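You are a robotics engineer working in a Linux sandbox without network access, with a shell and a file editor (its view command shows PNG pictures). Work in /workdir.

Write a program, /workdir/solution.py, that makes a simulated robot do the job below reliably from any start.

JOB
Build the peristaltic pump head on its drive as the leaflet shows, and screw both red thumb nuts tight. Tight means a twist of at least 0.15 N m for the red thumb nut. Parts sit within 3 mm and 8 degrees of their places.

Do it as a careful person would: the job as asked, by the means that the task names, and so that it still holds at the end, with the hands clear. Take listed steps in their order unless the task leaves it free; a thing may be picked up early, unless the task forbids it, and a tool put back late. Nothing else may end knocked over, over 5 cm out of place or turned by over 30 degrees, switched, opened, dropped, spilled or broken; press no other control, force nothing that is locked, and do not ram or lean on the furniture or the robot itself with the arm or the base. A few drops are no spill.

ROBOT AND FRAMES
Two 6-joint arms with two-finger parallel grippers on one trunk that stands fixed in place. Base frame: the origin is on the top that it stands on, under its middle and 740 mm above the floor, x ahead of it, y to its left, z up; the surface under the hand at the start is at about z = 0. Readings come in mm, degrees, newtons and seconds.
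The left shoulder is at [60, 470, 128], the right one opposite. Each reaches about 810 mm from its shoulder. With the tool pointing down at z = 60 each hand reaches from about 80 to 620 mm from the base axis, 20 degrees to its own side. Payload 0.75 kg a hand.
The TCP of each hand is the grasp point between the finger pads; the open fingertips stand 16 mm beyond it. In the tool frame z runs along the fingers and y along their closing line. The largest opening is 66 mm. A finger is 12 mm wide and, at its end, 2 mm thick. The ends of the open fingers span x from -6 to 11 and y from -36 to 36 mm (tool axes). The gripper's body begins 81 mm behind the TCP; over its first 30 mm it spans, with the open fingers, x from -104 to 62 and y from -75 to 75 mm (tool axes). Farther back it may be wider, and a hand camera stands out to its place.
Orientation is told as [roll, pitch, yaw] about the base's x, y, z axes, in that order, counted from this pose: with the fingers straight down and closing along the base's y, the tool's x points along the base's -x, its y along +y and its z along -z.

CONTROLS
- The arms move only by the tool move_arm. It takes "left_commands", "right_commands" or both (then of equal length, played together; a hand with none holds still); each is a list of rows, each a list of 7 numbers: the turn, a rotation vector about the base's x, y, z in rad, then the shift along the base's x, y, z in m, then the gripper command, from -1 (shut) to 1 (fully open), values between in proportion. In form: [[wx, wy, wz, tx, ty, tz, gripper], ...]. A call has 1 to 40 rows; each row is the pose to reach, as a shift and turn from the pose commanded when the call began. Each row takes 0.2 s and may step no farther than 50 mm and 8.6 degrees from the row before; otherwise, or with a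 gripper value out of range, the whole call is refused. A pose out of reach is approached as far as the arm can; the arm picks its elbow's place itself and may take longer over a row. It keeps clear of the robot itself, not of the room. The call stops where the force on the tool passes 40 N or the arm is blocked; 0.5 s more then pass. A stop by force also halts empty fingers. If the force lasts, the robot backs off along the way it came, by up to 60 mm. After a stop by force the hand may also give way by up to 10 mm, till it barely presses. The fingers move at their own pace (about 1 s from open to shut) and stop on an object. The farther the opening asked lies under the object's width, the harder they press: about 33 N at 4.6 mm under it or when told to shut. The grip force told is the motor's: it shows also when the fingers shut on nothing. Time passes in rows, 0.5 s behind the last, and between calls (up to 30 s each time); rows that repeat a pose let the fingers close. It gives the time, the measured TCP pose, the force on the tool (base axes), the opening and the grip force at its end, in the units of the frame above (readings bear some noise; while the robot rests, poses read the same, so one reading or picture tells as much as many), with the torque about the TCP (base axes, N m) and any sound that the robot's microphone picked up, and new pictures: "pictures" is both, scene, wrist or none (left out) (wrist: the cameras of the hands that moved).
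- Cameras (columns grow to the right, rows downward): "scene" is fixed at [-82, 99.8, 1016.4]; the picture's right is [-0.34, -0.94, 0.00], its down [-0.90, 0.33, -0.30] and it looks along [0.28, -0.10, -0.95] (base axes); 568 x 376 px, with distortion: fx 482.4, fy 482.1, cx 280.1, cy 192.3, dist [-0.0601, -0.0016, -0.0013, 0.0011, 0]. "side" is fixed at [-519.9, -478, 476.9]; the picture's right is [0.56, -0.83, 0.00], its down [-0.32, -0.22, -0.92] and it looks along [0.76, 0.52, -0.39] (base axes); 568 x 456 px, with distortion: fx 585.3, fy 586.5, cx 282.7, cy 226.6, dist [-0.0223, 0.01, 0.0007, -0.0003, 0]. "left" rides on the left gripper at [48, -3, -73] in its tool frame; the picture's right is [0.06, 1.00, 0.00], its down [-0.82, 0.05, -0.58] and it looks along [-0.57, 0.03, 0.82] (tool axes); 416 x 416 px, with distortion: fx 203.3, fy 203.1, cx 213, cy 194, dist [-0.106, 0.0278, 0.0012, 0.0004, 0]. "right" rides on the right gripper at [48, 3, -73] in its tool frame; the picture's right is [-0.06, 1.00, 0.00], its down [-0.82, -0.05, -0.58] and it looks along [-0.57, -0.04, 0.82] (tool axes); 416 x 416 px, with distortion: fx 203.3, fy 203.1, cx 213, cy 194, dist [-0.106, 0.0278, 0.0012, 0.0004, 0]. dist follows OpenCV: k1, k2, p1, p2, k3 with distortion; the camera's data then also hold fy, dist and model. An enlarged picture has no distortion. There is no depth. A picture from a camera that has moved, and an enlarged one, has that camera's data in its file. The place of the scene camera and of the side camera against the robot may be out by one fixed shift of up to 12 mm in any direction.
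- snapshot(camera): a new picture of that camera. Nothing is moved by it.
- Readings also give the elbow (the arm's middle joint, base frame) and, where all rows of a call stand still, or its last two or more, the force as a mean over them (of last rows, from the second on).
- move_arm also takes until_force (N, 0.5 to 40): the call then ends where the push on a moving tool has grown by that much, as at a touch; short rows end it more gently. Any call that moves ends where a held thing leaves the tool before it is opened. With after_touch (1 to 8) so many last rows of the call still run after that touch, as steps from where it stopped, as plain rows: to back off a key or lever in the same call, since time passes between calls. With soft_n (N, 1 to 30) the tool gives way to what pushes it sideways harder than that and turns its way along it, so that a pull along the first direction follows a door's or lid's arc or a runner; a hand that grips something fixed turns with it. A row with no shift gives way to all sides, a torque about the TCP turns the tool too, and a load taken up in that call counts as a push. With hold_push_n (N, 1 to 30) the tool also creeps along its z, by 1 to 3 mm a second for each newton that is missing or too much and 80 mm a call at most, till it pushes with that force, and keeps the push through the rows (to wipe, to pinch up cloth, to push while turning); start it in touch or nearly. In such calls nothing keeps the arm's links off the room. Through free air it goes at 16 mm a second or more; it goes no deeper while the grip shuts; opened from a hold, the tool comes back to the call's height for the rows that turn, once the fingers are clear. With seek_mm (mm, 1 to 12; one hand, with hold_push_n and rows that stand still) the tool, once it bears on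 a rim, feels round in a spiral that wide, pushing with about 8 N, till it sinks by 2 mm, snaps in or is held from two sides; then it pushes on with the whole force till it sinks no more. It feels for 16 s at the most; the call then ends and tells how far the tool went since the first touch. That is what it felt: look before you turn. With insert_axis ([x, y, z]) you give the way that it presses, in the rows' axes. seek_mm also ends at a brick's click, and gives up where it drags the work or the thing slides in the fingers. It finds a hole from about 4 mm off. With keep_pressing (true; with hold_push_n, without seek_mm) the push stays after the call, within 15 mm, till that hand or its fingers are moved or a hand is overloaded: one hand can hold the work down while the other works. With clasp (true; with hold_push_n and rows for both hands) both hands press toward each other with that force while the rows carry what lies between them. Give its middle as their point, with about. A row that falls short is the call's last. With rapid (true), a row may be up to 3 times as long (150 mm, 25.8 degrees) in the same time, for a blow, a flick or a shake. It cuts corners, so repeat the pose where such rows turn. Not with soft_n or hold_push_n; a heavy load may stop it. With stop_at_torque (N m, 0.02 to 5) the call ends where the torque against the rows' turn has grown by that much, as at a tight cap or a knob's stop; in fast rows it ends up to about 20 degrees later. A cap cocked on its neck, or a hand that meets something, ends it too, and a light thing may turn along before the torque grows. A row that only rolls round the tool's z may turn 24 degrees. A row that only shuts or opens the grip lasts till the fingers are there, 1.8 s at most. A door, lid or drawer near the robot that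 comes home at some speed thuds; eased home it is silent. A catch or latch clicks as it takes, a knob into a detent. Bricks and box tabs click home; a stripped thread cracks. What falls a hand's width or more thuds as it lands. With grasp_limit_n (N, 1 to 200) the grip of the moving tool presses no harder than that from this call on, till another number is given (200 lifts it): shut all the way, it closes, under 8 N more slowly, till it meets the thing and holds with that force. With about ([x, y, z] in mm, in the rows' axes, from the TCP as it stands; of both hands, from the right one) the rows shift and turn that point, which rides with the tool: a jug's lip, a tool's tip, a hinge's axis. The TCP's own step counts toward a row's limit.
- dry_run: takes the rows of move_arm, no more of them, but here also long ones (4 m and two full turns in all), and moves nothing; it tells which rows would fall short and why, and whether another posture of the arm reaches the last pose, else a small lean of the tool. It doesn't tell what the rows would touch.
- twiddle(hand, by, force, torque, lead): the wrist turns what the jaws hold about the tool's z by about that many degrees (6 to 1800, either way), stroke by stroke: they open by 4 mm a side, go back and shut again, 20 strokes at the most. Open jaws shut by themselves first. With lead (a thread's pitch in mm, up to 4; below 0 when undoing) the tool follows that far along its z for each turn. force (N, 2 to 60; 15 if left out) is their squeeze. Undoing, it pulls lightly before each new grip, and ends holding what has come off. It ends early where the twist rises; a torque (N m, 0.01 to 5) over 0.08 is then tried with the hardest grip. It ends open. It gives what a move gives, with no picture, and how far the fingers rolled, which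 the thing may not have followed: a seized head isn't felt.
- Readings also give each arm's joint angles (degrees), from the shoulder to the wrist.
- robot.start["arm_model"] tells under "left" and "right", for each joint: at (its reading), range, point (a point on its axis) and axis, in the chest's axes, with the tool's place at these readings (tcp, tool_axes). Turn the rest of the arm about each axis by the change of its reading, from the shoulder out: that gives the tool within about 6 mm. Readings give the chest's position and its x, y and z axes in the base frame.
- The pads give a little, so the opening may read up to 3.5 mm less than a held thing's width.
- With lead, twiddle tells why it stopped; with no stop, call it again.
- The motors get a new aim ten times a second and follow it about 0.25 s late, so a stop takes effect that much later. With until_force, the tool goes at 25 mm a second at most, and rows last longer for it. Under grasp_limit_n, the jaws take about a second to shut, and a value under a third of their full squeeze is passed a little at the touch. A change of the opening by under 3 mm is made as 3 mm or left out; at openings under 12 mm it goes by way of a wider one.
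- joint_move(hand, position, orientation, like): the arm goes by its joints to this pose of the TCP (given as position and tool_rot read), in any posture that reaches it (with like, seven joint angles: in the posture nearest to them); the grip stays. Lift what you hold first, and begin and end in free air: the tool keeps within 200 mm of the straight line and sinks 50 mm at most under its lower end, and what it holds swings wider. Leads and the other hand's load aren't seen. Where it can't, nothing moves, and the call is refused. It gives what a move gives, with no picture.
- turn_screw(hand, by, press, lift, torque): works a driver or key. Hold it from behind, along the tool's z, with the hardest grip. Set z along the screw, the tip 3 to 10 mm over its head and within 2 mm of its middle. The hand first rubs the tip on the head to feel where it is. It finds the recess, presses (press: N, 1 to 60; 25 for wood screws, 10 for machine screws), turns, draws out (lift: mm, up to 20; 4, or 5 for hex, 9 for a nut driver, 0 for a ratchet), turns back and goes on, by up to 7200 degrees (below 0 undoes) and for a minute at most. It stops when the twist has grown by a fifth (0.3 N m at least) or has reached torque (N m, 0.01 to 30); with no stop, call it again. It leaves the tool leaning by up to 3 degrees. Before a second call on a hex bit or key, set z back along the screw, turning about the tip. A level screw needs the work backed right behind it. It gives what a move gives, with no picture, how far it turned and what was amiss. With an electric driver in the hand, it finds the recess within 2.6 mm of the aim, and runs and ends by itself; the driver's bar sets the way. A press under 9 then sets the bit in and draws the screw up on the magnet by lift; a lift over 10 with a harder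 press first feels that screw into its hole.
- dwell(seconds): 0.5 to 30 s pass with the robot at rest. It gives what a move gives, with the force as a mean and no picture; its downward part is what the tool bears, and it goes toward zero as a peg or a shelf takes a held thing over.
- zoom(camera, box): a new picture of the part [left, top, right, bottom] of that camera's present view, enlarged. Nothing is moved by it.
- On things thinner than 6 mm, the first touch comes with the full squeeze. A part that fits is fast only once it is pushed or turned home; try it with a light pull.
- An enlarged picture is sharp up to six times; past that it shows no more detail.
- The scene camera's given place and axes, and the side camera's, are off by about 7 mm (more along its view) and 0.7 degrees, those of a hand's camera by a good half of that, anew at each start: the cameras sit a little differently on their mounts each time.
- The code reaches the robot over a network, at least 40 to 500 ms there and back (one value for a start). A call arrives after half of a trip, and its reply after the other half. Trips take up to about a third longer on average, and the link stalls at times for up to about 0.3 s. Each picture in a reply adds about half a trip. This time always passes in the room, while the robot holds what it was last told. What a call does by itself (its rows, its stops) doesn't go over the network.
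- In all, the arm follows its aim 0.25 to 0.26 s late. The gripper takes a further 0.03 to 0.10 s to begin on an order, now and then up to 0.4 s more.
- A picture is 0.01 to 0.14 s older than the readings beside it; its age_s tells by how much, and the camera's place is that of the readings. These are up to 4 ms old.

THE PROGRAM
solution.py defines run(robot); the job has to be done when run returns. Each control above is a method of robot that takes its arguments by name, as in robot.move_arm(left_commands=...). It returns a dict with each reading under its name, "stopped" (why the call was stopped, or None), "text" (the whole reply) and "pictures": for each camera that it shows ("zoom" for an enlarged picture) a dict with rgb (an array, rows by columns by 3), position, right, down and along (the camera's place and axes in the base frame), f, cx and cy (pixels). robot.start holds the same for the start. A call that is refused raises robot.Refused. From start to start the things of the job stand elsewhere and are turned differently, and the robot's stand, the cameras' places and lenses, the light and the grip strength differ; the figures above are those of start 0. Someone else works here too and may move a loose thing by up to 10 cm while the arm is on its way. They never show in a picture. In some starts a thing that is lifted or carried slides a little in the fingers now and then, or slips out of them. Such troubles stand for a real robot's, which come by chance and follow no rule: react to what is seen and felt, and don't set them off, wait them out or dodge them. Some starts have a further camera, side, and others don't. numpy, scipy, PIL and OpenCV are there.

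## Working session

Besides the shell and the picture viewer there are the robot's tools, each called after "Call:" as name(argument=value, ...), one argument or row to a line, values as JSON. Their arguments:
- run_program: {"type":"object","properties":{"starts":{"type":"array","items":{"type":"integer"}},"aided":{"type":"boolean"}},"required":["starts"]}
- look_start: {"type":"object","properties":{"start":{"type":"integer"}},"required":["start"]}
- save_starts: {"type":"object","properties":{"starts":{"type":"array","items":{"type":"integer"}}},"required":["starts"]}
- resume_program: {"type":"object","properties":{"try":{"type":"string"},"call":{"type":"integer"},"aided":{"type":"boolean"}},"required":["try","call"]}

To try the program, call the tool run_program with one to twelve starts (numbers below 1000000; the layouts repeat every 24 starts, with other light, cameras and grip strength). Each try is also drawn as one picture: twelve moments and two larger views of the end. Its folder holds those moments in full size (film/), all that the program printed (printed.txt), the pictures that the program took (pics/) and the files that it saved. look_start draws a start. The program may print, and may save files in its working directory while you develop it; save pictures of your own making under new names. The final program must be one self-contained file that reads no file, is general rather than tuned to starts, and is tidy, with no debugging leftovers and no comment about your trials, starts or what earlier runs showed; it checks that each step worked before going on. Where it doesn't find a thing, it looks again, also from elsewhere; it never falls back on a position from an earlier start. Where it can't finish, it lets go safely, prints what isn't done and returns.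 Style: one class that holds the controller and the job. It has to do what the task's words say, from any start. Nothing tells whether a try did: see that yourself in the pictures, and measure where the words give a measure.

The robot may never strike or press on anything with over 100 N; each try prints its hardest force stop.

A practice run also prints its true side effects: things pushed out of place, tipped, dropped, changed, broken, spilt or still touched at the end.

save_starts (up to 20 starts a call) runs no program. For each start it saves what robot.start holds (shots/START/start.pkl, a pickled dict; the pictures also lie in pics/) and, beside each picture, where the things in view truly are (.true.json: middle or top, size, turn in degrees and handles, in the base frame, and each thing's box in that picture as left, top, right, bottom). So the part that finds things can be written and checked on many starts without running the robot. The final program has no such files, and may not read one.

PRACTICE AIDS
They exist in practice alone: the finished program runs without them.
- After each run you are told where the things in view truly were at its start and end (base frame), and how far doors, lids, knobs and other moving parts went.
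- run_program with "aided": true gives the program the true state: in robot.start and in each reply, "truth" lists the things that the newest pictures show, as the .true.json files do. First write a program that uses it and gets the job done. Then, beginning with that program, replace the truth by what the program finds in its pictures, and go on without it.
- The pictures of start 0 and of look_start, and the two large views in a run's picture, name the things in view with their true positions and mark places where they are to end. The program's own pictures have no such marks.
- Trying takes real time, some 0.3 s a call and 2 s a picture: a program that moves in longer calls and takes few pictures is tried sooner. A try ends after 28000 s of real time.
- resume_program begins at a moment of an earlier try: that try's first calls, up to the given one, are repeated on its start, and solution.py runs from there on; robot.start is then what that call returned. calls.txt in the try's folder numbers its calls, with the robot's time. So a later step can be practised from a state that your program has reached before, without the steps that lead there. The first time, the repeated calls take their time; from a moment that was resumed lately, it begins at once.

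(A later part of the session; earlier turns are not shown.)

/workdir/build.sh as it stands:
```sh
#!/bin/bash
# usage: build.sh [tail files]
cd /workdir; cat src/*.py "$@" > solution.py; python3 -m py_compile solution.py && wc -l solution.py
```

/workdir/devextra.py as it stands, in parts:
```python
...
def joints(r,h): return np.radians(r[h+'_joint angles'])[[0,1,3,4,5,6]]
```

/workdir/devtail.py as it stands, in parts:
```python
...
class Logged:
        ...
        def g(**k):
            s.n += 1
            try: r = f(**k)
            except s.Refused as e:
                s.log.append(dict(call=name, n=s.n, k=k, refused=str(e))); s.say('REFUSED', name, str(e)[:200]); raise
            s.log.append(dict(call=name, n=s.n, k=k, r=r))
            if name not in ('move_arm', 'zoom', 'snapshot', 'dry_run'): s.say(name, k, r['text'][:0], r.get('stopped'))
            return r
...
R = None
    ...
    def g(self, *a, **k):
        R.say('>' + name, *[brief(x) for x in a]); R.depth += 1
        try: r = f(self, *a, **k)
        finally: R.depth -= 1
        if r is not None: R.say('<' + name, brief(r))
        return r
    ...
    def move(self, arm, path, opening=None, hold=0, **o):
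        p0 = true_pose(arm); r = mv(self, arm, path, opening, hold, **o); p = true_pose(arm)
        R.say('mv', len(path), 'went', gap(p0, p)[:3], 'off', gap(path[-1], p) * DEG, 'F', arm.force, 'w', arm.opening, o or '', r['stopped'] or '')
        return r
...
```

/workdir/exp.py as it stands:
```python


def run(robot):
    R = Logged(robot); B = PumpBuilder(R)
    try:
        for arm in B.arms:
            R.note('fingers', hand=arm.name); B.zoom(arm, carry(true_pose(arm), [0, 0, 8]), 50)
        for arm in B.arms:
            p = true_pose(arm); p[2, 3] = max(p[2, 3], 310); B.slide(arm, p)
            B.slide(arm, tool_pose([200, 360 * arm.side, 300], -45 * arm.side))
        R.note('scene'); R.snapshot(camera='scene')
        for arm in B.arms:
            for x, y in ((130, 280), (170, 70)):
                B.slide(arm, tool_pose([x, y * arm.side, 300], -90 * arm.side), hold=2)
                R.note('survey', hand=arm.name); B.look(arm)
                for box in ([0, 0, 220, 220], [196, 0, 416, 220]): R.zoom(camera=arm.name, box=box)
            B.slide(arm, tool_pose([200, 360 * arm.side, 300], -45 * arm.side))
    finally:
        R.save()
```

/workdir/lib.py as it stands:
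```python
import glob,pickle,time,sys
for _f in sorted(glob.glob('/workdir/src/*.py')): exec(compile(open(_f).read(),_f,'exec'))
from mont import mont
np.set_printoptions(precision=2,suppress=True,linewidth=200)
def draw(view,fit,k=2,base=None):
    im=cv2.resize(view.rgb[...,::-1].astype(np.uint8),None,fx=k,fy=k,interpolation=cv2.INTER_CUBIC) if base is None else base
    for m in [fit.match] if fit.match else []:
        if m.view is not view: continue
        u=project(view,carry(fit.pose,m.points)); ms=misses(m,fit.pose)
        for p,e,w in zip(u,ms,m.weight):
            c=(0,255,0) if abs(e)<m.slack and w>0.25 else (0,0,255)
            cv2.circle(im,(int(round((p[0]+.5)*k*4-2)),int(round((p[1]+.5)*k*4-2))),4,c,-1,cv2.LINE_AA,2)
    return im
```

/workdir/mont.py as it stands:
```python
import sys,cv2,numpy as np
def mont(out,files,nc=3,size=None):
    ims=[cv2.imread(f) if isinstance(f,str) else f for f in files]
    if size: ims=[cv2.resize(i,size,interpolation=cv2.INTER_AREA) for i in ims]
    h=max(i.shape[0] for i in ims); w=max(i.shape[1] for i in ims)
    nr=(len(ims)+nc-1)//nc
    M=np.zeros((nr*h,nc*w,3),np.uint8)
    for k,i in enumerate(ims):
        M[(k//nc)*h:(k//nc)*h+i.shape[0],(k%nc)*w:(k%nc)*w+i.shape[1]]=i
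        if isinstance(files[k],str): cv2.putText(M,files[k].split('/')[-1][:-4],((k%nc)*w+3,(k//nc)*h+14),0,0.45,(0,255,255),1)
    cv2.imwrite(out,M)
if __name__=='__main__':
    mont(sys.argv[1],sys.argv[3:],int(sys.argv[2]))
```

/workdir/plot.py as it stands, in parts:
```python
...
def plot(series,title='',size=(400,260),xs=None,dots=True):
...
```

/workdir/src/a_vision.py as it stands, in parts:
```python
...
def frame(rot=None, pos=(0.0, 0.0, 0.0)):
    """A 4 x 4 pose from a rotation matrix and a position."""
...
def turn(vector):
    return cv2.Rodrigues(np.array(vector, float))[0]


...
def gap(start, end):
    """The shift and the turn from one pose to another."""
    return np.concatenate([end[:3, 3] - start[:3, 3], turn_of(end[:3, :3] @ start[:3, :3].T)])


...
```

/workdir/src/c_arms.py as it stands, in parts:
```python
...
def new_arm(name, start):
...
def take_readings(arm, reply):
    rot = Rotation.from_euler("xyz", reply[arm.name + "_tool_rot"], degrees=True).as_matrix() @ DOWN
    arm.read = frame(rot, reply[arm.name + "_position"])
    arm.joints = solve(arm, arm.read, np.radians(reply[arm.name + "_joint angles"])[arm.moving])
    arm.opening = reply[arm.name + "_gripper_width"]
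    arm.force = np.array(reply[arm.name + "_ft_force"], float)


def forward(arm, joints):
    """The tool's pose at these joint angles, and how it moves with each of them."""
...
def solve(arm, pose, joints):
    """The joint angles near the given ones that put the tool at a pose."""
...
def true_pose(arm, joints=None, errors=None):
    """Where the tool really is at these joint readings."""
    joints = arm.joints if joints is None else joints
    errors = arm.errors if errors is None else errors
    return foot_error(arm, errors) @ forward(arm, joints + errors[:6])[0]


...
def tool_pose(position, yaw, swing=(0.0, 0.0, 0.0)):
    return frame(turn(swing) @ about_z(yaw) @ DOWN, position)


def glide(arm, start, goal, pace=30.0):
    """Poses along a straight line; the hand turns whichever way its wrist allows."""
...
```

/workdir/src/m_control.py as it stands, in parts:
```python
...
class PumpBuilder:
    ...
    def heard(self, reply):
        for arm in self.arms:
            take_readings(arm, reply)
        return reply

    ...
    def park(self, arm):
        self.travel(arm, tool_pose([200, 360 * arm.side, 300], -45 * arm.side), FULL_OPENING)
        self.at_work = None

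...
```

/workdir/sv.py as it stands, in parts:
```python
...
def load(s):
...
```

```bash
cd /workdir && export OMP_NUM_THREADS=1 && python3 fr.py 008_start1 right | cut -c1-400
```

```text
  1  9 dq [ -2.25 -34.00  20.24   0.95  13.32 -46.68] e [ 0.96 -0.98  1.31 -0.93 -0.45  0.49] tau [ 0.10 -0.10 -1.59  0.13 -0.96  0.08] 
  3  9 dq [ 32.99   2.38  -1.05  -0.87  -1.63 -12.27] e [ 1.00  0.26  0.58 -0.95 -0.94  0.16] tau [-0.13  0.19  1.24 -0.11  0.72  0.02] 
  6  9 dq [  4.42  43.33 -45.70  -0.23   2.73   3.45] e [ 0.48 -0.06  0.21 -0.81 -0.36  0.23] tau [-0.36  0.76  2.35 -0.15  1.53 -0.05] 
  9 14 dq [ -5.81  17.43 -11.28  -0.45  -5.68  74.12] e [-0.24  0.75 -1.20  0.16  0.53  0.40] tau [ 0.15  1.58  2.67  0.08  1.82 -0.02] 
 11 22 dq [ -0.75   0.34   3.98   1.10  -3.66 -138.75] e [ 0.24 -1.25  2.55 -0.84 -2.64 -0.02] tau [ 0.22 -0.01  0.75  0.11  0.78  0.05] 
 13 18 dq [-28.22 -62.91  54.09  -1.36   7.96  75.36] e [ 0.38 -0.95  1.24 -0.77 -0.47  0.68] tau [ 0.09  0.08 -1.54  0.10 -1.06  0.01] 
 25 11 dq [ -5.25   5.02  41.37   0.02 -48.66  29.26] e [ 0.35  1.93  0.25 -0.61 -1.10  1.03] tau [ 0.21 -0.41 -0.65  0.24  0.15  0.02] 
 27  4 dq [ -0.06   4.91   1.71   0.23  -5.07   1.17] e [ 0.11  1.89  0.37 -0.04 -1.37  0.14] tau [-0.15 -0.71 -0.93 -0.26  0.19 -0.04] 
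 28  2 dq [ -0.25  -0.00   0.57   0.78  -0.42  -1.21] e [ 0.15  1.67  0.08 -0.25 -1.20  0.45] tau [ 0.27 -0.23 -1.04  0.16 -0.37 -0.01] 
 29  2 dq [ -0.20  -0.02   0.02   0.00   0.00  -0.10] e [ 0.38  1.43 -0.21 -0.44 -1.00  0.87] tau [ 0.07  0.15  0.17 -0.01 -0.03 -0.01] 
 30  2 dq [  0.42   0.04  -0.10  -0.39   0.09   0.76] e [ 0.19  1.16 -0.41 -0.25 -0.91  0.53] tau [-0.16  0.40  0.95 -0.08  0.10  0.02] 
 31  2 dq [ -0.26   0.02  -0.16   0.23   0.06  -0.39] e [ 0.26  0.88 -0.44 -0.29 -0.88  0.59] tau [ 0.25  0.51  0.48  0.19 -0.19 -0.00] 
 32  4 dq [ -0.09   2.26   1.23   0.02  -4.92  -0.10] e [ 0.40  1.91  0.33 -0.39 -1.54  0.80] tau [ 0.21 -0.64 -0.84  0.16  0.08 -0.00] 
 33  2 dq [  0.24  -0.14   0.33  -0.36  -0.74   0.88] e [ 0.29  3.56  0.96 -0.09 -2.12  0.10] tau [ 0.12 -1.04 -0.99 -0.03  0.01  0.01] STOP
 34  2 dq [ -0.15   0.64   0.03   0.57   0.47  -1.02] e [ 0.35  4.67  1.52 -0.38 -3.24  0.42] tau [ 0.11 -0.41 -0.62  0.02  0.06 -0.02] 
 35  2 dq [  0.03   0.79   0.69  -0.09  -0.90  -0.01] e [ 0.35  4.98  1.39 -0.58 -3.44  0.77] tau [ 0.10 -0.48 -0.99  0.14 -0.13  0.02] 
 36  2 dq [  0.09   0.12   0.03  -0.49  -0.21   0.63] e [ 0.26  4.86  1.36 -0.09 -3.23  0.15] tau [ 0.04 -1.70 -2.00  0.06  0.20 -0.03] 
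 37  4 dq [ -0.06  -4.11  -2.48   0.29   8.25  -0.27] e [ 0.27  2.91  1.08 -0.03 -2.63  0.06] tau [ 0.01  0.78  0.78 -0.07 -0.35 -0.04] 
 38 18 dq [ 32.32  49.95 -85.14   0.65  32.88 -27.75] e [ 1.15  0.43  2.25 -1.46 -0.66  0.79] tau [-0.21 -0.85 -0.74 -0.09 -0.10 -0.01] 
 41  3 dq [  0.45   0.02   3.36  -0.56  -2.11   2.77] e [ 1.24 -0.07  2.19 -1.51 -0.74  1.23] tau [ 0.13 -1.01 -1.71  0.02 -0.84 -0.04] 
 42  2 dq [  0.24  -0.05   0.40  -0.30  -0.36   0.67] e [ 1.13 -0.76  2.07 -1.40 -0.64  0.97] tau [ 0.09  0.05 -1.06  0.09 -0.88  0.02] 
 43  2 dq [  0.01  -0.03   0.02  -0.00   0.01  -0.29] e [ 1.01 -1.44  1.95 -1.29 -0.58  0.99] tau [-0.15  0.89 -0.39 -0.01 -0.83  0.00] 
 44  2 dq [ -0.01  -0.43   0.02   0.10   0.01  -0.02] e [ 0.90 -1.66  1.78 -1.28 -0.52  1.03] tau [ 0.23  1.62  0.10  0.12 -0.87  0.03] 
 45  2 dq [ -0.08  -0.23  -0.11   0.00   0.15   0.02] e [ 0.87 -1.65  1.73 -1.26 -0.61  1.04] tau [ 0.43  1.62  0.06  0.12 -0.81  0.02] 
 46  2 dq [ -0.02  -0.07  -0.19   0.00  -0.04  -0.02] e [ 0.86 -1.56  1.87 -1.25 -0.66  1.09] tau [-0.02  1.78  1.30 -0.07  0.14 -0.04] 
 47  2 dq [ -0.07   0.03  -0.12  -0.00   0.09   0.03] e [ 0.92 -1.50  2.13 -1.22 -0.80  1.10] tau [ 0.25  0.44 -0.94  0.04 -0.92 -0.00] 
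 48  9 dq [ -0.04  -0.09   4.18  -0.00  -4.59   0.08] e [ 1.01 -0.76  1.77 -1.21 -0.50  1.14] tau [ 0.47 -0.49 -2.18  0.17 -1.50 -0.01] 
 49  2 dq [  0.01  -0.03   0.25   0.10  -0.21  -0.01] e [ 1.09 -0.04  1.23 -1.28 -0.02  1.08] tau [-0.21 -0.76 -1.66 -0.16 -0.88 -0.02] 
 50  2 dq [  0.01  -0.07   0.05  -0.00   0.42   0.01] e [ 1.16  0.76  0.64 -1.35  0.05  1.01] tau [-0.37  1.08  1.49 -0.20  0.69 -0.03] 
 51  2 dq [  0.02   0.35  -0.53  -0.00   0.29   0.02] e [ 1.20  1.22  0.54 -1.43 -0.14  0.93] tau [-0.21  0.96  2.53 -0.08  1.67  0.02] 
 52  2 dq [ -0.01   0.34  -0.02   0.00  -0.12  -0.21] e [ 1.26  1.34  0.47 -1.51 -0.22  1.07] tau [-0.23  1.17  2.78 -0.10  1.87  0.02] 
 53 10 dq [  0.13   0.42   0.36  -0.10  -0.98   0.05] e [ 1.18  2.25  3.28 -1.52 -3.75  1.30] tau [ 0.13  1.19  2.08 -0.00  1.04 -0.03] STOP
 54  8 dq [  0.00  -0.23   0.01  -0.00   0.22  -0.00] e [ 1.10  3.61  5.73 -1.52 -7.39  1.49] tau [-0.36  1.14  2.68 -0.13  1.55  0.01] STOP
 55  2 dq [ -0.02   0.02  -0.05  -0.00   0.23  -0.02] e [ 1.12  3.59  5.78 -1.52 -7.62  1.51] tau [ 0.34 -0.18 -0.28  0.17 -0.06  0.01] 
 56  7 dq [  0.02  -0.09  -7.70  -0.00   8.29  -0.11] e [ 1.12  1.33  8.62 -1.47 -8.70  1.39] tau [-0.03  1.28  1.85 -0.02  0.87 -0.01] 
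 58 20 dq [  8.25 -61.40  88.06   3.03 -27.42 -44.30] e [ 5.94 11.90  8.63 -3.29 -20.29  7.15] tau [-0.13 -0.41 -2.01 -0.15 -1.34 -0.02] 
 60  5 dq [  4.08   3.28   4.27  -2.64  -7.95   4.52] e [ 6.54 18.10  6.72 -6.05 -23.09 11.56] tau [-0.12 -0.48 -0.82 -0.07  0.21  0.02] 
 61  2 dq [ -0.01  -0.01   0.03   0.00  -0.02  -0.11] e [ 6.87 19.99  6.26 -6.82 -23.55 12.99] tau [-0.21 -0.15 -0.36 -0.12  0.15  0.02] 
 62  2 dq [  0.14   0.13   0.06  -0.26  -0.10   0.39] e [ 7.02 21.71  5.72 -7.29 -23.84 13.98] tau [-0.25 -0.31 -0.72 -0.22  0.03  0.02] 
 63  2 dq [  0.23   0.14   0.03  -0.16  -0.02   0.22] e [ 6.94 23.16  5.19 -7.44 -24.08 14.53] tau [-0.17 -0.25 -0.23 -0.07  0.26  0.04] 
 64  2 dq [  0.10   1.36  -0.04  -0.06  -0.32   0.64] e [ 6.77 23.14  4.74 -7.47 -23.97 14.34] tau [-0.29 -0.15 -0.05 -0.28  0.41  0.01] 
 65  2 dq [ -0.03   0.05  -0.01  -0.00  -0.04  -0.13] e [ 6.81 22.81  4.68 -7.72 -23.94 14.63] tau [ 0.15  0.21  0.27  0.11  0.25 -0.02] 
 66  2 dq [  0.18   0.01  -0.03  -0.21  -0.25   0.30] e [ 6.66 22.48  4.64 -7.74 -23.67 14.57] tau [ 0.02  0.46  0.81  0.05  0.13 -0.00] 
 67  4 dq [  0.00   3.39   1.56  -0.08  -5.87   0.10] e [ 6.48 25.45  3.66 -9.89 -24.81 16.82] tau [-0.07 -0.51 -0.83 -0.02  0.07  0.01] 
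 68  2 dq [  0.04   0.33   0.78   0.01  -0.97   0.04] e [ 6.29 27.09  3.19 -10.08 -25.34 16.93] tau [-0.12 -0.27 -0.62 -0.03  0.05  0.03] 
 69  2 dq [ -0.33   0.45   0.02   0.26  -0.07  -0.61] e [ 6.36 27.50  2.97 -9.95 -25.34 16.93] tau [ 0.29 -0.17 -0.04  0.17  0.21 -0.05] 
 70  2 dq [ -0.04  -0.02   0.01   0.00   0.01  -0.04] e [ 6.40 27.52  2.96 -9.95 -25.34 16.98] tau [ 0.12 -0.52 -0.47  0.14  0.27  0.02] 
 71  3 dq [  0.02  -4.63  -2.97  -0.04   9.10   0.41] e [ 6.52 22.43  5.01 -6.65 -23.66 13.19] tau [-0.15  0.60  0.91 -0.13 -0.26 -0.00] 
 72 24 dq [-11.99  50.51 -87.00  -1.71  34.47  61.82] e [-0.71  4.18  8.33  2.07 -7.71  0.83] tau [-0.10  0.62  2.38  0.07  1.61  0.02] 
 73 10 dq [ -1.52  11.08  -8.20   0.32  -1.87  18.34] e [-1.25  4.58  7.69  3.81 -8.18 -1.00] tau [ 0.06 -1.07 -0.90 -0.06 -0.16  0.02] 
 76  3 dq [ -0.92   0.08   3.63   1.58  -3.11  -0.89] e [-1.32  4.53  6.64  3.87 -7.79 -1.68] tau [ 0.08 -0.81 -1.58 -0.05 -0.92  0.02] 
 77  2 dq [ -0.10   0.06   0.01  -0.00  -0.07  -0.10] e [-1.30  3.46  7.06  3.96 -7.96 -1.77] tau [ 0.07 -0.46 -1.94 -0.02 -1.40  0.01] 
 78  2 dq [ -0.11  -0.04   0.03   0.28   0.04  -0.63] e [-1.18  2.43  7.45  3.77 -8.18 -1.23] tau [-0.13  0.21 -1.47 -0.12 -1.43  0.00] 
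 79  2 dq [  0.01  -0.47  -0.06  -0.24   0.08   0.43] e [-1.07  1.86  7.89  3.84 -8.52 -1.09] tau [-0.42  1.77  0.51 -0.13 -0.53 -0.02] 
 80  2 dq [  0.08  -0.57  -0.04  -0.00  -0.17   0.08] e [-1.03  2.01  8.14  3.90 -8.56 -1.05] tau [ 0.13  0.28 -1.55  0.00 -1.45 -0.05] 
 81  2 dq [  0.13  -0.06   0.08  -0.07  -0.10   0.53] e [-1.11  2.35  8.09  4.01 -8.42 -1.51] tau [-0.44 -0.48 -2.44 -0.16 -1.83 -0.04] 
 82  2 dq [  0.01  -0.04   0.06   0.00  -0.01  -0.19] e [-1.20  2.76  7.94  4.09 -8.21 -1.79] tau [-0.24 -0.45 -1.99 -0.09 -1.59  0.05] 
 83 11 dq [ -0.12  -0.06   4.68   0.20  -5.18  -0.54] e [-1.19  5.21  5.60  4.07 -7.29 -1.85] tau [-0.23  0.00 -0.08 -0.11 -0.16  0.02] 
 84  4 dq [ -0.06   0.68  -0.29   0.08   0.32   0.23] e [-1.12  6.05  4.99  3.88 -7.27 -1.75] tau [-0.10  0.78  2.28 -0.00  1.49  0.00] 
 85  2 dq [  0.00   0.36  -0.00  -0.14  -0.37   0.03] e [-1.04  6.42  4.56  3.84 -6.93 -1.70] tau [ 0.14 -0.65  1.15  0.11  1.24  0.01] 
 86  2 dq [ -0.00  -0.00   0.00   0.00  -0.00  -0.10] e [-1.04  6.42  4.56  3.84 -6.93 -1.60] tau [ 0.02 -0.15 -0.75  0.00 -0.50 -0.04] 
 87  7 dq [  0.04   0.04  -6.55   0.11   7.73   0.03] e [-1.07  3.37  7.53  3.63 -8.08 -1.19] tau [ 0.36  1.35  1.75  0.14  0.76 -0.01] 
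 89 16 dq [ 13.57 -36.00  63.10  -0.29 -29.00   9.79] e [-1.92 11.98  5.10  6.23 -13.21 -5.86] tau [-0.08 -0.85 -1.10  0.00 -0.11  0.03] 
 91  5 dq [ -0.03   4.22   3.05   0.35  -6.37  -0.41] e [-1.50 14.05  2.82  6.69 -12.66 -6.23] tau [-0.15 -0.84 -1.07 -0.06 -0.12  0.02] 
t: 71.5
left_position: [207.6, 353.8, 303.2]
left_tool_rot: [3.2, -1.5, -44.5]
left_ft_force: [0.2, 0.4, -0.6]
left_moment: [-0.01, -0.02, 0.02]
left_gripper_width: 66.0
left_grip_force: 0.1
left_joint angles: [41.6, -31.3, 0.0, 104.4, -3.3, 105.3, -3.8]
left_elbow: [-18.8, 540.1, 415.2]
right_position: [221.0, -361.4, 36.6]
right_tool_rot: [0.6, -2.0, 9.5]
right_ft_force: [-1.1, 0.1, 5.1]
right_moment: [-0.08, -0.21, -0.02]
right_gripper_width: 33.0
right_grip_force: 0.4
right_joint angles: [34.3, -18.9, 0.0, 149.4, -0.4, 47.5, 25.0]
right_elbow: [25.8, -493.1, 431.1]
right joints allow a turn about the tool's z of: [150.0, -200.0]
chest position: [0.1, 0.0, 128.0]
chest axes: [[1.0, 0.0, 0.0001], [0.0, 1.0, -0.0001], [-0.0001, 0.0001, 1.0]]
stops so far: 1, the hardest at 45 N
stopped in row 2 (right hand): the force on the tool passed its limit at 45 N (the readings are from after the stop); the commanded pose is now the measured one
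```

```bash
cd /workdir && export OMP_NUM_THREADS=1 && cat > fr2.py <<'EOF'
from lib import *
def series(run,hand):
    L=pickle.load(open(f'runs/{run}/log.pkl','rb')); st=L[0]['r']; a=new_arm(hand,st); cmd=a.read.copy(); qc=a.joints.copy(); out=[]
    for e in L[1:]:
        if e.get('call')!='move_arm' or 'r' not in e: continue
        r=e['r']; q0=a.joints.copy(); take_readings(a,r); rows=e['k'].get(hand+'_commands'); QC=[qc]
        if rows:
            for w in rows:
                c=frame(turn(w[:3])@cmd[:3,:3],cmd[:3,3]+1000*np.array(w[3:6])); QC.append(solve(a,c,QC[-1]))
            cmd=c; qc=QC[-1]
            if r['stopped']: cmd=a.read.copy(); qc=a.joints.copy()
        J=forward(a,a.joints)[1]; tau=J[:3].T@a.force/1000+J[3:].T@np.array(r[hand+'_moment'])
        out.append(SimpleNamespace(n=e.get('n') or 0,t=r['t'],q=a.joints.copy(),dq=a.joints-q0,qc=qc.copy(),QC=np.array(QC),tau=tau,rows=rows,stopped=r['stopped'],k=e['k'],read=a.read,cmd=cmd,text=r['text'],J=J,F=a.force,M=np.array(r[hand+'_moment']),tag=e.get('tag')))
    return a,out
f2=lambda v,w=6,p=2: ' '.join(f'{x:{w}.{p}f}' for x in v)
if __name__=='__main__':
    a,S=series(sys.argv[1],sys.argv[2])
    for s in S[int(sys.argv[3]):int(sys.argv[4])]:
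        if s.rows: print(f'{s.n:3d} {len(s.rows):2d} dq',f2(np.degrees(s.dq)),'| e',f2(np.degrees(s.qc-s.q),5),'| tau',f2(s.tau,5),'STOP' if s.stopped else '')
EOF
python3 fr2.py 008_start1 right 20 70; python3 - <<'EOF'
import pickle
L=pickle.load(open('/workdir/runs/006_start1/log.pkl','rb'))
print(type(L),len(L)); print([ (type(e), list(e.keys()) if isinstance(e,dict) else e[0]) for e in L[:3]])
import collections
print(collections.Counter(e.get('tag') for e in L))
EOF
```

```text
 34  2 dq  -0.15   0.64   0.03   0.57   0.47  -1.02 | e  0.04  0.91  0.65 -0.28 -1.00  0.31 | tau  0.11 -0.41 -0.62  0.02  0.06 -0.02 
 35  2 dq   0.03   0.79   0.69  -0.09  -0.90  -0.01 | e  0.05  1.09  0.58 -0.48 -1.13  0.65 | tau  0.10 -0.48 -0.99  0.14 -0.13  0.02 
 36  2 dq   0.09   0.12   0.03  -0.49  -0.21   0.63 | e -0.04  0.97  0.56  0.01 -0.93  0.02 | tau  0.04 -1.70 -2.00  0.06  0.20 -0.03 
 37  4 dq  -0.06  -4.11  -2.48   0.29   8.25  -0.27 | e -0.03 -0.36 -0.12  0.05 -0.55 -0.02 | tau  0.01  0.78  0.78 -0.07 -0.35 -0.04 
 38 18 dq  32.32  49.95 -85.14   0.65  32.88 -27.75 | e  0.26 -0.45  0.74 -0.29 -0.37  0.12 | tau -0.21 -0.85 -0.74 -0.09 -0.10 -0.01 
 41  3 dq   0.45   0.02   3.36  -0.56  -2.11   2.77 | e  0.39 -1.15  0.96 -0.47 -0.60  0.53 | tau  0.13 -1.01 -1.71  0.02 -0.84 -0.04 
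 42  2 dq   0.24  -0.05   0.40  -0.30  -0.36   0.67 | e  0.27 -1.82  0.81 -0.36 -0.51  0.25 | tau  0.09  0.05 -1.06  0.09 -0.88  0.02 
 43  2 dq   0.01  -0.03   0.02  -0.00   0.01  -0.29 | e  0.15 -2.44  0.62 -0.23 -0.42  0.27 | tau -0.15  0.89 -0.39 -0.01 -0.83  0.00 
 44  2 dq  -0.01  -0.43   0.02   0.10   0.01  -0.02 | e  0.04 -2.61  0.37 -0.21 -0.34  0.31 | tau  0.23  1.62  0.10  0.12 -0.87  0.03 
 45  2 dq  -0.08  -0.23  -0.11   0.00   0.15   0.02 | e  0.01 -2.57  0.30 -0.19 -0.42  0.33 | tau  0.43  1.62  0.06  0.12 -0.81  0.02 
 46  2 dq  -0.02  -0.07  -0.19   0.00  -0.04  -0.02 | e  0.00 -2.48  0.44 -0.17 -0.47  0.38 | tau -0.02  1.78  1.30 -0.07  0.14 -0.04 
 47  2 dq  -0.07   0.03  -0.12  -0.00   0.09   0.03 | e  0.07 -2.44  0.72 -0.15 -0.62  0.39 | tau  0.25  0.44 -0.94  0.04 -0.92 -0.00 
 48  9 dq  -0.04  -0.09   4.18  -0.00  -4.59   0.08 | e  0.15 -1.92  0.69 -0.14 -0.45  0.35 | tau  0.47 -0.49 -2.18  0.17 -1.50 -0.01 
 49  2 dq   0.01  -0.03   0.25   0.10  -0.21  -0.01 | e  0.23 -1.22  0.19 -0.22  0.03  0.30 | tau -0.21 -0.76 -1.66 -0.16 -0.88 -0.02 
 50  2 dq   0.01  -0.07   0.05  -0.00   0.42   0.01 | e  0.30 -0.44 -0.38 -0.29  0.09  0.24 | tau -0.37  1.08  1.49 -0.20  0.69 -0.03 
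 51  2 dq   0.02   0.35  -0.53  -0.00   0.29   0.02 | e  0.35 -0.00 -0.43 -0.37 -0.12  0.16 | tau -0.21  0.96  2.53 -0.08  1.67  0.02 
 52  2 dq  -0.01   0.34  -0.02   0.00  -0.12  -0.21 | e  0.41  0.10 -0.47 -0.45 -0.21  0.30 | tau -0.23  1.17  2.78 -0.10  1.87  0.02 
 53 10 dq   0.13   0.42   0.36  -0.10  -0.98   0.05 | e  0.00  0.00  0.00  0.00  0.00  0.00 | tau  0.13  1.19  2.08 -0.00  1.04 -0.03 STOP
 54  8 dq   0.00  -0.23   0.01  -0.00   0.22  -0.00 | e  0.00  0.00  0.00  0.00  0.00  0.00 | tau -0.36  1.14  2.68 -0.13  1.55  0.01 STOP
 55  2 dq  -0.02   0.02  -0.05  -0.00   0.23  -0.02 | e  0.02 -0.02  0.05  0.00 -0.23  0.02 | tau  0.34 -0.18 -0.28  0.17 -0.06  0.01 
 56  7 dq   0.02  -0.09  -7.70  -0.00   8.29  -0.11 | e  0.01 -0.74  0.46  0.01 -0.41  0.09 | tau -0.03  1.28  1.85 -0.02  0.87 -0.01 
 58 20 dq   8.25 -61.40  88.06   3.03 -27.42 -44.30 | e  0.83  0.04  1.52 -0.39 -1.75  0.58 | tau -0.13 -0.41 -2.01 -0.15 -1.34 -0.02 
 60  5 dq   4.08   3.28   4.27  -2.64  -7.95   4.52 | e  1.41  2.01  1.35 -1.07 -2.61  2.01 | tau -0.12 -0.48 -0.82 -0.07  0.21  0.02 
 61  2 dq  -0.01  -0.01   0.03   0.00  -0.02  -0.11 | e  1.85  3.61  1.21 -1.63 -3.20  3.24 | tau -0.21 -0.15 -0.36 -0.12  0.15  0.02 
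 62  2 dq   0.14   0.13   0.06  -0.26  -0.10   0.39 | e  2.12  5.10  1.00 -1.92 -3.66  4.05 | tau -0.25 -0.31 -0.72 -0.22  0.03  0.02 
 63  2 dq   0.23   0.14   0.03  -0.16  -0.02   0.22 | e  2.16  6.42  0.74 -2.03 -4.09  4.60 | tau -0.17 -0.25 -0.23 -0.07  0.26  0.04 
 64  2 dq   0.10   1.36  -0.04  -0.06  -0.32   0.64 | e  2.09  6.36  0.52 -2.08 -4.17  4.50 | tau -0.29 -0.15 -0.05 -0.28  0.41  0.01 
 65  2 dq  -0.03   0.05  -0.01  -0.00  -0.04  -0.13 | e  2.13  6.14  0.40 -2.20 -4.22  4.65 | tau  0.15  0.21  0.27  0.11  0.25 -0.02 
 66  2 dq   0.18   0.01  -0.03  -0.21  -0.25   0.30 | e  1.99  5.92  0.31 -2.09 -4.03  4.48 | tau  0.02  0.46  0.81  0.05  0.13 -0.00 
 67  4 dq   0.00   3.39   1.56  -0.08  -5.87   0.10 | e  1.80  7.04  0.53 -2.20 -4.58  4.57 | tau -0.07 -0.51 -0.83 -0.02  0.07  0.01 
 68  2 dq   0.04   0.33   0.78   0.01  -0.97   0.04 | e  1.59  8.04  0.43 -2.09 -4.84  4.33 | tau -0.12 -0.27 -0.62 -0.03  0.05  0.03 
 69  2 dq  -0.33   0.45   0.02   0.26  -0.07  -0.61 | e  1.68  8.40  0.36 -2.20 -4.89  4.62 | tau  0.29 -0.17 -0.04  0.17  0.21 -0.05 
 70  2 dq  -0.04  -0.02   0.01   0.00   0.01  -0.04 | e  1.73  8.42  0.35 -2.20 -4.89  4.67 | tau  0.12 -0.52 -0.47  0.14  0.27  0.02 
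 71  3 dq   0.02  -4.63  -2.97  -0.04   9.10   0.41 | e  1.86  6.15  0.55 -1.84 -4.07  4.02 | tau -0.15  0.60  0.91 -0.13 -0.26 -0.00 
 72 24 dq -11.99  50.51 -87.00  -1.71  34.47  61.82 | e -1.48  1.70  0.65  2.62  0.11  0.18 | tau -0.10  0.62  2.38  0.07  1.61  0.02 
 73 10 dq  -1.52  11.08  -8.20   0.32  -1.87  18.34 | e -1.67  1.07  2.10  3.62 -1.48 -0.98 | tau  0.06 -1.07 -0.90 -0.06 -0.16  0.02 
 76  3 dq  -0.92   0.08   3.63   1.58  -3.11  -0.89 | e -1.75  0.52  1.82  3.69 -1.37 -1.42 | tau  0.08 -0.81 -1.58 -0.05 -0.92  0.02 
 77  2 dq  -0.10   0.06   0.01  -0.00  -0.07  -0.10 | e -1.74 -0.38  1.95  3.79 -1.43 -1.50 | tau  0.07 -0.46 -1.94 -0.02 -1.40  0.01 
 78  2 dq  -0.11  -0.04   0.03   0.28   0.04  -0.63 | e -1.62 -1.23  2.03  3.61 -1.51 -0.94 | tau -0.13  0.21 -1.47 -0.12 -1.43  0.00 
 79  2 dq   0.01  -0.47  -0.06  -0.24   0.08   0.43 | e -1.50 -1.62  2.17  3.66 -1.72 -0.81 | tau -0.42  1.77  0.51 -0.13 -0.53 -0.02 
 80  2 dq   0.08  -0.57  -0.04  -0.00  -0.17   0.08 | e -1.46 -1.41  2.31  3.71 -1.72 -0.76 | tau  0.13  0.28 -1.55  0.00 -1.45 -0.05 
 81  2 dq   0.13  -0.06   0.08  -0.07  -0.10   0.53 | e -1.54 -1.14  2.38  3.81 -1.62 -1.22 | tau -0.44 -0.48 -2.44 -0.16 -1.83 -0.04 
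 82  2 dq   0.01  -0.04   0.06   0.00  -0.01  -0.19 | e -1.64 -0.80  2.35  3.91 -1.46 -1.49 | tau -0.24 -0.45 -1.99 -0.09 -1.59  0.05 
 83 11 dq  -0.12  -0.06   4.68   0.20  -5.18  -0.54 | e -1.63  0.66  1.63  3.86 -1.18 -1.56 | tau -0.23  0.00 -0.08 -0.11 -0.16  0.02 
 84  4 dq  -0.06   0.68  -0.29   0.08   0.32   0.23 | e -1.55  1.30  1.39  3.67 -1.33 -1.48 | tau -0.10  0.78  2.28 -0.00  1.49  0.00 
 85  2 dq   0.00   0.36  -0.00  -0.14  -0.37   0.03 | e -1.48  1.58  1.15  3.63 -1.09 -1.46 | tau  0.14 -0.65  1.15  0.11  1.24  0.01 
 86  2 dq  -0.00  -0.00   0.00   0.00  -0.00  -0.10 | e -1.48  1.58  1.15  3.63 -1.09 -1.36 | tau  0.02 -0.15 -0.75  0.00 -0.50 -0.04 
 87  7 dq   0.04   0.04  -6.55   0.11   7.73   0.03 | e -1.50 -0.10  1.82  3.46 -1.31 -0.92 | tau  0.36  1.35  1.75  0.14  0.76 -0.01 
 89 16 dq  13.57 -36.00  63.10  -0.29 -29.00   9.79 | e -2.55  2.71  2.26  4.86 -3.50 -4.65 | tau -0.08 -0.85 -1.10  0.00 -0.11  0.03 
 91  5 dq  -0.03   4.22   3.05   0.35  -6.37  -0.41 | e -2.12  3.59  1.49  4.96 -3.30 -4.66 | tau -0.15 -0.84 -1.07 -0.06 -0.12  0.02 
<class 'list'> 425
[(<class 'dict'>, ['tag', 'r']), (<class 'dict'>, ['tag', 'r', 'hand', 'd', 'w']), (<class 'dict'>, ['tag', 'r', 'hand', 'd', 'w'])]
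Counter({'joint0': 48, 'joint1': 48, 'joint2': 48, 'joint3': 48, 'joint4': 48, 'joint5': 48, 'move': 32, 'zoom_drive': 12, 'fwide': 8, 'finger': 8, 'jz0': 8, 'jz1': 8, 'jz2': 8, 'jz3': 8, 'jz4': 8, 'jz5': 8, 'view_drive': 6, 'sidefinger': 4, 'view_cassette': 3, 'zoom_cassette': 3, 'view_rotor': 3, 'zoom_rotor': 3, 'view_plate': 3, 'zoom_plate': 3, 'start': 1})
```

```bash
cd /workdir && export OMP_NUM_THREADS=1 && python3 - <<'EOF'
import pickle
L=pickle.load(open('/workdir/runs/008_start1/log.pkl','rb'))
print(L[0]['r']['arm_model']['right'])
for e in L:
    if e.get('call')=='move_arm' and e['n'] in (58,60,61,62,63,64,67,41,42,43,48,49,50,53):
        r=e['r']; print(e['n'], r['t'], r['right_joint angles'], r['right_position'], r['text'].split('stops so far')[-1][:300].replace('\n',' | '))
        if e['n'] in (61,49): print(e['k'])
print(list(L[1]['r'].keys()))
EOF
```

```text
{'at': [39.47, 2.89, 0.0, 83.85, -0.04, 93.9, 39.33], 'range': [[-175.0, 175.0], [-104.0, 70.0], [0.0, 0.0], [2.0, 178.0], [-175.0, 175.0], [-105.0, 126.0], [-175.0, 175.0]], 'point': [[60.0, -470.0, -48.0], [60.0, -470.0, 0.0], [60.0, -470.0, 0.0], [117.6, -422.6, 296.6], [271.7, -295.6, 308.0], [348.8, -232.2, 313.7], [348.0, -233.0, 209.0]], 'axis': [[0.0, 0.0, 1.0], [-0.6357, 0.772, 0.0], [0.0, 0.0, 0.0], [-0.6357, 0.772, 0.0], [0.7707, 0.6346, 0.0569], [-0.6356, 0.772, -0.0007], [-0.0081, -0.0076, -0.9999]], 'slides': [False, False, False, False, False, False, False], 'tcp': [347.3, -233.7, 114.0], 'tool_axes': [[-1.0, -0.0016, 0.0073], [-0.0017, 1.0, -0.0076], [-0.0073, -0.0076, -0.9999]]}
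41 83.6 [67.0, 28.5, 0.0, 66.0, 0.0, 85.8, -0.6] [253.1, -15.6, 140.5] : 1, the hardest at 45 N
42 84.8 [67.2, 28.5, 0.0, 66.3, -0.3, 85.5, 0.0] [252.0, -15.5, 138.8] : 1, the hardest at 45 N
43 86.0 [67.2, 28.4, 0.0, 66.3, -0.3, 85.5, -0.3] [251.9, -15.6, 139.0] : 1, the hardest at 45 N
48 93.3 [67.0, 27.6, 0.0, 70.2, -0.2, 81.0, -0.3] [253.3, -16.3, 126.2] : 1, the hardest at 45 N
49 94.4 [67.0, 27.5, 0.0, 70.4, -0.1, 80.9, -0.3] [252.8, -16.4, 125.2] : 1, the hardest at 45 N
{'right_commands': [[-0.005346625904424369, 0.002422627175326365, 0.0012132082839939635, -0.0003343594827745733, 0.00026791128009761065, -0.0021918524813215753, -1.0], [-0.01069848477682307, 0.004856743184062126, 0.002425859009576797, -0.0006660836513485151, 0.0005421009487980264, -0.004382812141241899, -1.0]], 'until_force': 15}
50 95.6 [67.0, 27.5, 0.0, 70.4, -0.1, 81.3, -0.3] [252.1, -17.9, 125.5] : 1, the hardest at 45 N
53 99.9 [67.1, 28.6, 0.0, 70.2, -0.2, 80.5, -0.4] [252.7, -14.3, 117.0] : 1, the hardest at 45 N | stopped in row 6 (right hand): the force on the tool changed by as much as was asked; the commanded pose now lies on the row's line, as far along as the tool got
58 113.1 [75.3, -33.1, 0.0, 150.6, 2.9, 61.8, -45.0] [90.6, -317.8, 74.0] : 1, the hardest at 45 N
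60 115.4 [79.5, -29.8, 0.0, 154.8, 0.2, 53.9, -40.3] [87.2, -320.2, 46.1] : 1, the hardest at 45 N
61 116.4 [79.5, -29.8, 0.0, 154.9, 0.2, 53.9, -40.3] [87.2, -320.3, 46.0] : 1, the hardest at 45 N
{'right_commands': [[-0.016026944474819213, -0.005079892813556568, -0.005552220453866229, 0.0003922089499254895, 0.0001842009357926031, -0.00370016899148235, -0.1515151515151515], [-0.016026944474819213, -0.005079892813556568, -0.005552220453866229, 0.0003922089499254895, 0.0001842009357926031, -0.00370016899148235, -0.1515151515151515]]}
62 117.4 [79.6, -29.7, 0.0, 154.9, 0.0, 53.8, -40.0] [87.5, -320.6, 45.4] : 1, the hardest at 45 N
63 118.4 [79.9, -29.5, 0.0, 154.9, -0.3, 53.8, -39.6] [87.3, -320.9, 44.9] : 1, the hardest at 45 N
64 119.6 [80.0, -28.2, 0.0, 154.9, -0.3, 53.4, -39.1] [87.1, -321.5, 41.5] : 1, the hardest at 45 N
67 123.5 [80.1, -24.7, 0.0, 156.4, -0.5, 47.2, -38.9] [88.3, -316.2, 26.2] : 1, the hardest at 45 N
['stopped', 'text', 't', 'left_position', 'left_tool_rot', 'left_ft_force', 'left_mean force', 'left_moment', 'left_gripper_width', 'left_grip_force', 'left_joint angles', 'left_elbow', 'right_position', 'right_tool_rot', 'right_ft_force', 'right_mean force', 'right_moment', 'right_gripper_width', 'right_grip_force', 'right_joint angles', 'right_elbow', "right joints allow a turn about the tool's z of", 'chest position', 'chest axes', 'pictures']
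```

```bash
cd /workdir && export OMP_NUM_THREADS=1 && grep -n "joint" -B2 -A12 exp.py | sed -n 1,70p; sed -n 1,60p devlib.py | grep -n "def mv" -A25 | head -60; cat plot.py
```

```text
import cv2,numpy as np
COL=[(200,60,0),(0,0,220),(0,150,0),(160,0,160),(0,140,200),(80,80,80),(200,200,0)]
def plot(series,title='',size=(400,260),xs=None,dots=True):
    W,H=size; im=np.full((H,W,3),255,np.uint8)
    ys=np.concatenate([np.ravel(s) for s in series]); lo,hi=np.nanmin(ys),np.nanmax(ys); hi+=1e-6
    X=[np.arange(len(s)) if xs is None else np.array(xs[i]) for i,s in enumerate(series)]; x0,x1=min(x.min() for x in X),max(x.max() for x in X)+1e-9
    fy=lambda y:int(H-12-(y-lo)/(hi-lo)*(H-34)); fx=lambda x:int(40+(x-x0)/(x1-x0)*(W-50))
    st=10**np.floor(np.log10((hi-lo)/2)); st*= 1 if (hi-lo)/st<8 else 2 if (hi-lo)/st<14 else 5
    for y in np.arange(np.ceil(lo/st)*st,hi,st):
        cv2.line(im,(40,fy(y)),(W,fy(y)),(225,225,225)); cv2.putText(im,'%g'%round(y,4),(0,fy(y)+4),0,.35,(0,0,0))
    for i,(s,x) in enumerate(zip(series,X)):
        P=np.array([(fx(a),fy(b)) for a,b in zip(x,s)]); cv2.polylines(im,[P],False,COL[i%7],1,cv2.LINE_AA)
        if dots:
            for p in P: cv2.circle(im,tuple(int(v) for v in p),2,COL[i%7],-1)
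    cv2.putText(im,title+' x %.3g..%.3g'%(x0,x1),(45,12),0,.42,(0,0,0)); return im
```

```bash
cd /workdir && cat > t_fric.py <<'EOF'
def dev(B):
    arm = B.arms[0]; B.park(B.arms[1]); recs = []
    for name, pos, yaw in (('mid', (260, -120, 200), 0), ('fold', (95, -310, 130), 60), ('ext', (250, 30, 200), 30)):
        B.move(arm, glide(arm, true_pose(arm), tool_pose(pos, yaw), 25), hold=3)
        q0 = arm.joints.copy(); u = np.zeros(6); base = forward(arm, q0)[0]
        sg = np.array([1, 1, -1, 1, 1, -1.0])
        for d in [.3] * 9 + [-.3] * 18 + [.3] * 12 + [-1.5, -1.5, 1.5, 1.5, -.75, 0, 0]:
            a = forward(arm, q0 + u)[0]; u = u + np.radians(d) * sg; b = forward(arm, q0 + u)[0]; s = gap(a, b)
            r = B.heard(R.move_arm(right_commands=[[*s[3:].tolist(), *(s[:3] / 1000).tolist(), 1.0]] * 2))
            J = forward(arm, arm.joints)[1]
            recs.append((name, u.copy(), arm.joints - q0, J[:3].T @ arm.force / 1000 + J[3:].T @ np.array(r['right_moment']), np.array(r['right_joint angles']), r['t'], r['text'][-200:]))
    pickle.dump(recs, open('recs.pkl', 'wb'))
EOF
./build.sh devtail.py t_fric.py
```

```text
1423 solution.py
```

Call:
run_program(
  starts=[1,6],
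)

```text
start 1: the program ran to its end; ended at 177 s after 142 calls; force stops 0; side effects: none; picture: runs/009_start1/film.png
truly, at the start (base frame, mm): pump drive middle [247.0, -5.0, 58.0], turned 26.0 degrees; rotor middle [215.0, -365.0, 16.0], turned -124.0 degrees; rotor plate middle [202.0, -268.0, 22.0], turned -90.0 degrees; roller middle [90.0, -323.0, 10.0], turned 140.0 degrees; roller middle [283.0, -145.0, 10.0], turned -154.0 degrees; roller middle [116.0, -174.0, 10.0], turned -144.0 degrees; roller middle [94.0, 42.0, 10.0], turned 89.0 degrees; tube cassette middle [259.0, 295.0, 13.0], turned 41.0 degrees; red thumb nut middle [181.0, 175.0, 7.0], turned 104.0 degrees; red thumb nut middle [28.0, 210.0, 7.0], turned -43.0 degrees; pump head leaflet middle [505.0, 72.0, 133.0], turned -90.0 degrees; rotor rest middle [201.0, -224.0, 9.0], turned -90.0 degrees
truly, at the end (base frame, mm): pump drive middle [247.0, -5.0, 58.0], turned 26.0 degrees; rotor middle [215.0, -365.0, 16.0], turned -124.0 degrees; rotor plate middle [202.0, -268.0, 22.0], turned -90.0 degrees; roller middle [90.0, -323.0, 10.0], turned 140.0 degrees; roller middle [283.0, -145.0, 10.0], turned -154.0 degrees; roller middle [116.0, -174.0, 10.0], turned -144.0 degrees; roller middle [94.0, 42.0, 10.0], turned 89.0 degrees; tube cassette middle [259.0, 295.0, 13.0], turned 41.0 degrees; red thumb nut middle [181.0, 175.0, 7.0], turned 104.0 degrees; red thumb nut middle [28.0, 210.0, 7.0], turned -43.0 degrees; pump head leaflet middle [505.0, 72.0, 133.0], turned -90.0 degrees; rotor rest middle [201.0, -224.0, 9.0], turned -90.0 degrees

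start 6: the program ran to its end; ended at 181 s after 142 calls; force stops 0; side effects: none; picture: runs/009_start6/film.png
truly, at the start (base frame, mm): pump drive middle [267.0, 118.0, 58.0], turned -4.0 degrees; rotor middle [15.0, -217.0, 16.0], turned -6.0 degrees; rotor plate middle [163.0, -254.0, 22.0], turned -93.0 degrees; roller middle [119.0, -15.0, 10.0], turned -84.0 degrees; roller middle [112.0, 145.0, 10.0], turned 178.0 degrees; roller middle [239.0, -95.0, 10.0], turned -169.0 degrees; roller middle [284.0, -31.0, 10.0], turned 40.0 degrees; tube cassette middle [133.0, 308.0, 13.0], turned 73.0 degrees; red thumb nut middle [20.0, 308.0, 7.0], turned -103.0 degrees; red thumb nut middle [53.0, 166.0, 7.0], turned -110.0 degrees; pump head leaflet middle [464.0, 8.0, 133.0], turned -90.0 degrees; rotor rest middle [165.0, -210.0, 9.0], turned -93.0 degrees
truly, at the end (base frame, mm): pump drive middle [267.0, 118.0, 58.0], turned -4.0 degrees; rotor middle [15.0, -217.0, 16.0], turned -6.0 degrees; rotor plate middle [163.0, -254.0, 22.0], turned -93.0 degrees; roller middle [119.0, -15.0, 10.0], turned -84.0 degrees; roller middle [112.0, 145.0, 10.0], turned 178.0 degrees; roller middle [239.0, -95.0, 10.0], turned -169.0 degrees; roller middle [284.0, -31.0, 10.0], turned 40.0 degrees; tube cassette middle [133.0, 308.0, 13.0], turned 73.0 degrees; red thumb nut middle [20.0, 308.0, 7.0], turned -103.0 degrees; red thumb nut middle [53.0, 166.0, 7.0], turned -110.0 degrees; pump head leaflet middle [464.0, 8.0, 133.0], turned -90.0 degrees; rotor rest middle [165.0, -210.0, 9.0], turned -93.0 degrees
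```

```bash
cd /workdir && cat > g1.py <<'EOF'
import pickle,numpy as np,cv2,sys
from plot import plot
rows=[]
for run in sys.argv[1:]:
    R=pickle.load(open(f'runs/{run}/recs.pkl','rb'))
    A=[];Bm=[]
    for j in range(6):
        S=[[r for r in R if r[0]==n] for n in ('mid','fold','ext')]
        A.append(plot([np.degrees([0]+[r[2][j] for r in s]) for s in S],f'q{j+1} vs u',(330,250),xs=[np.degrees([0]+[r[1][j] for r in s]) for s in S]))
        Bm.append(plot([[r[3][j] for r in s] for s in S],f'tau{j+1} vs u-q',(330,250),xs=[np.degrees([r[1][j]-r[2][j] for r in s]) for s in S]))
    rows+= [np.hstack(A),np.hstack(Bm)]
cv2.imwrite('/tmp/g.png',np.vstack(rows))
EOF
python3 g1.py 009_start1 009_start6
```

```text
(no output)
```

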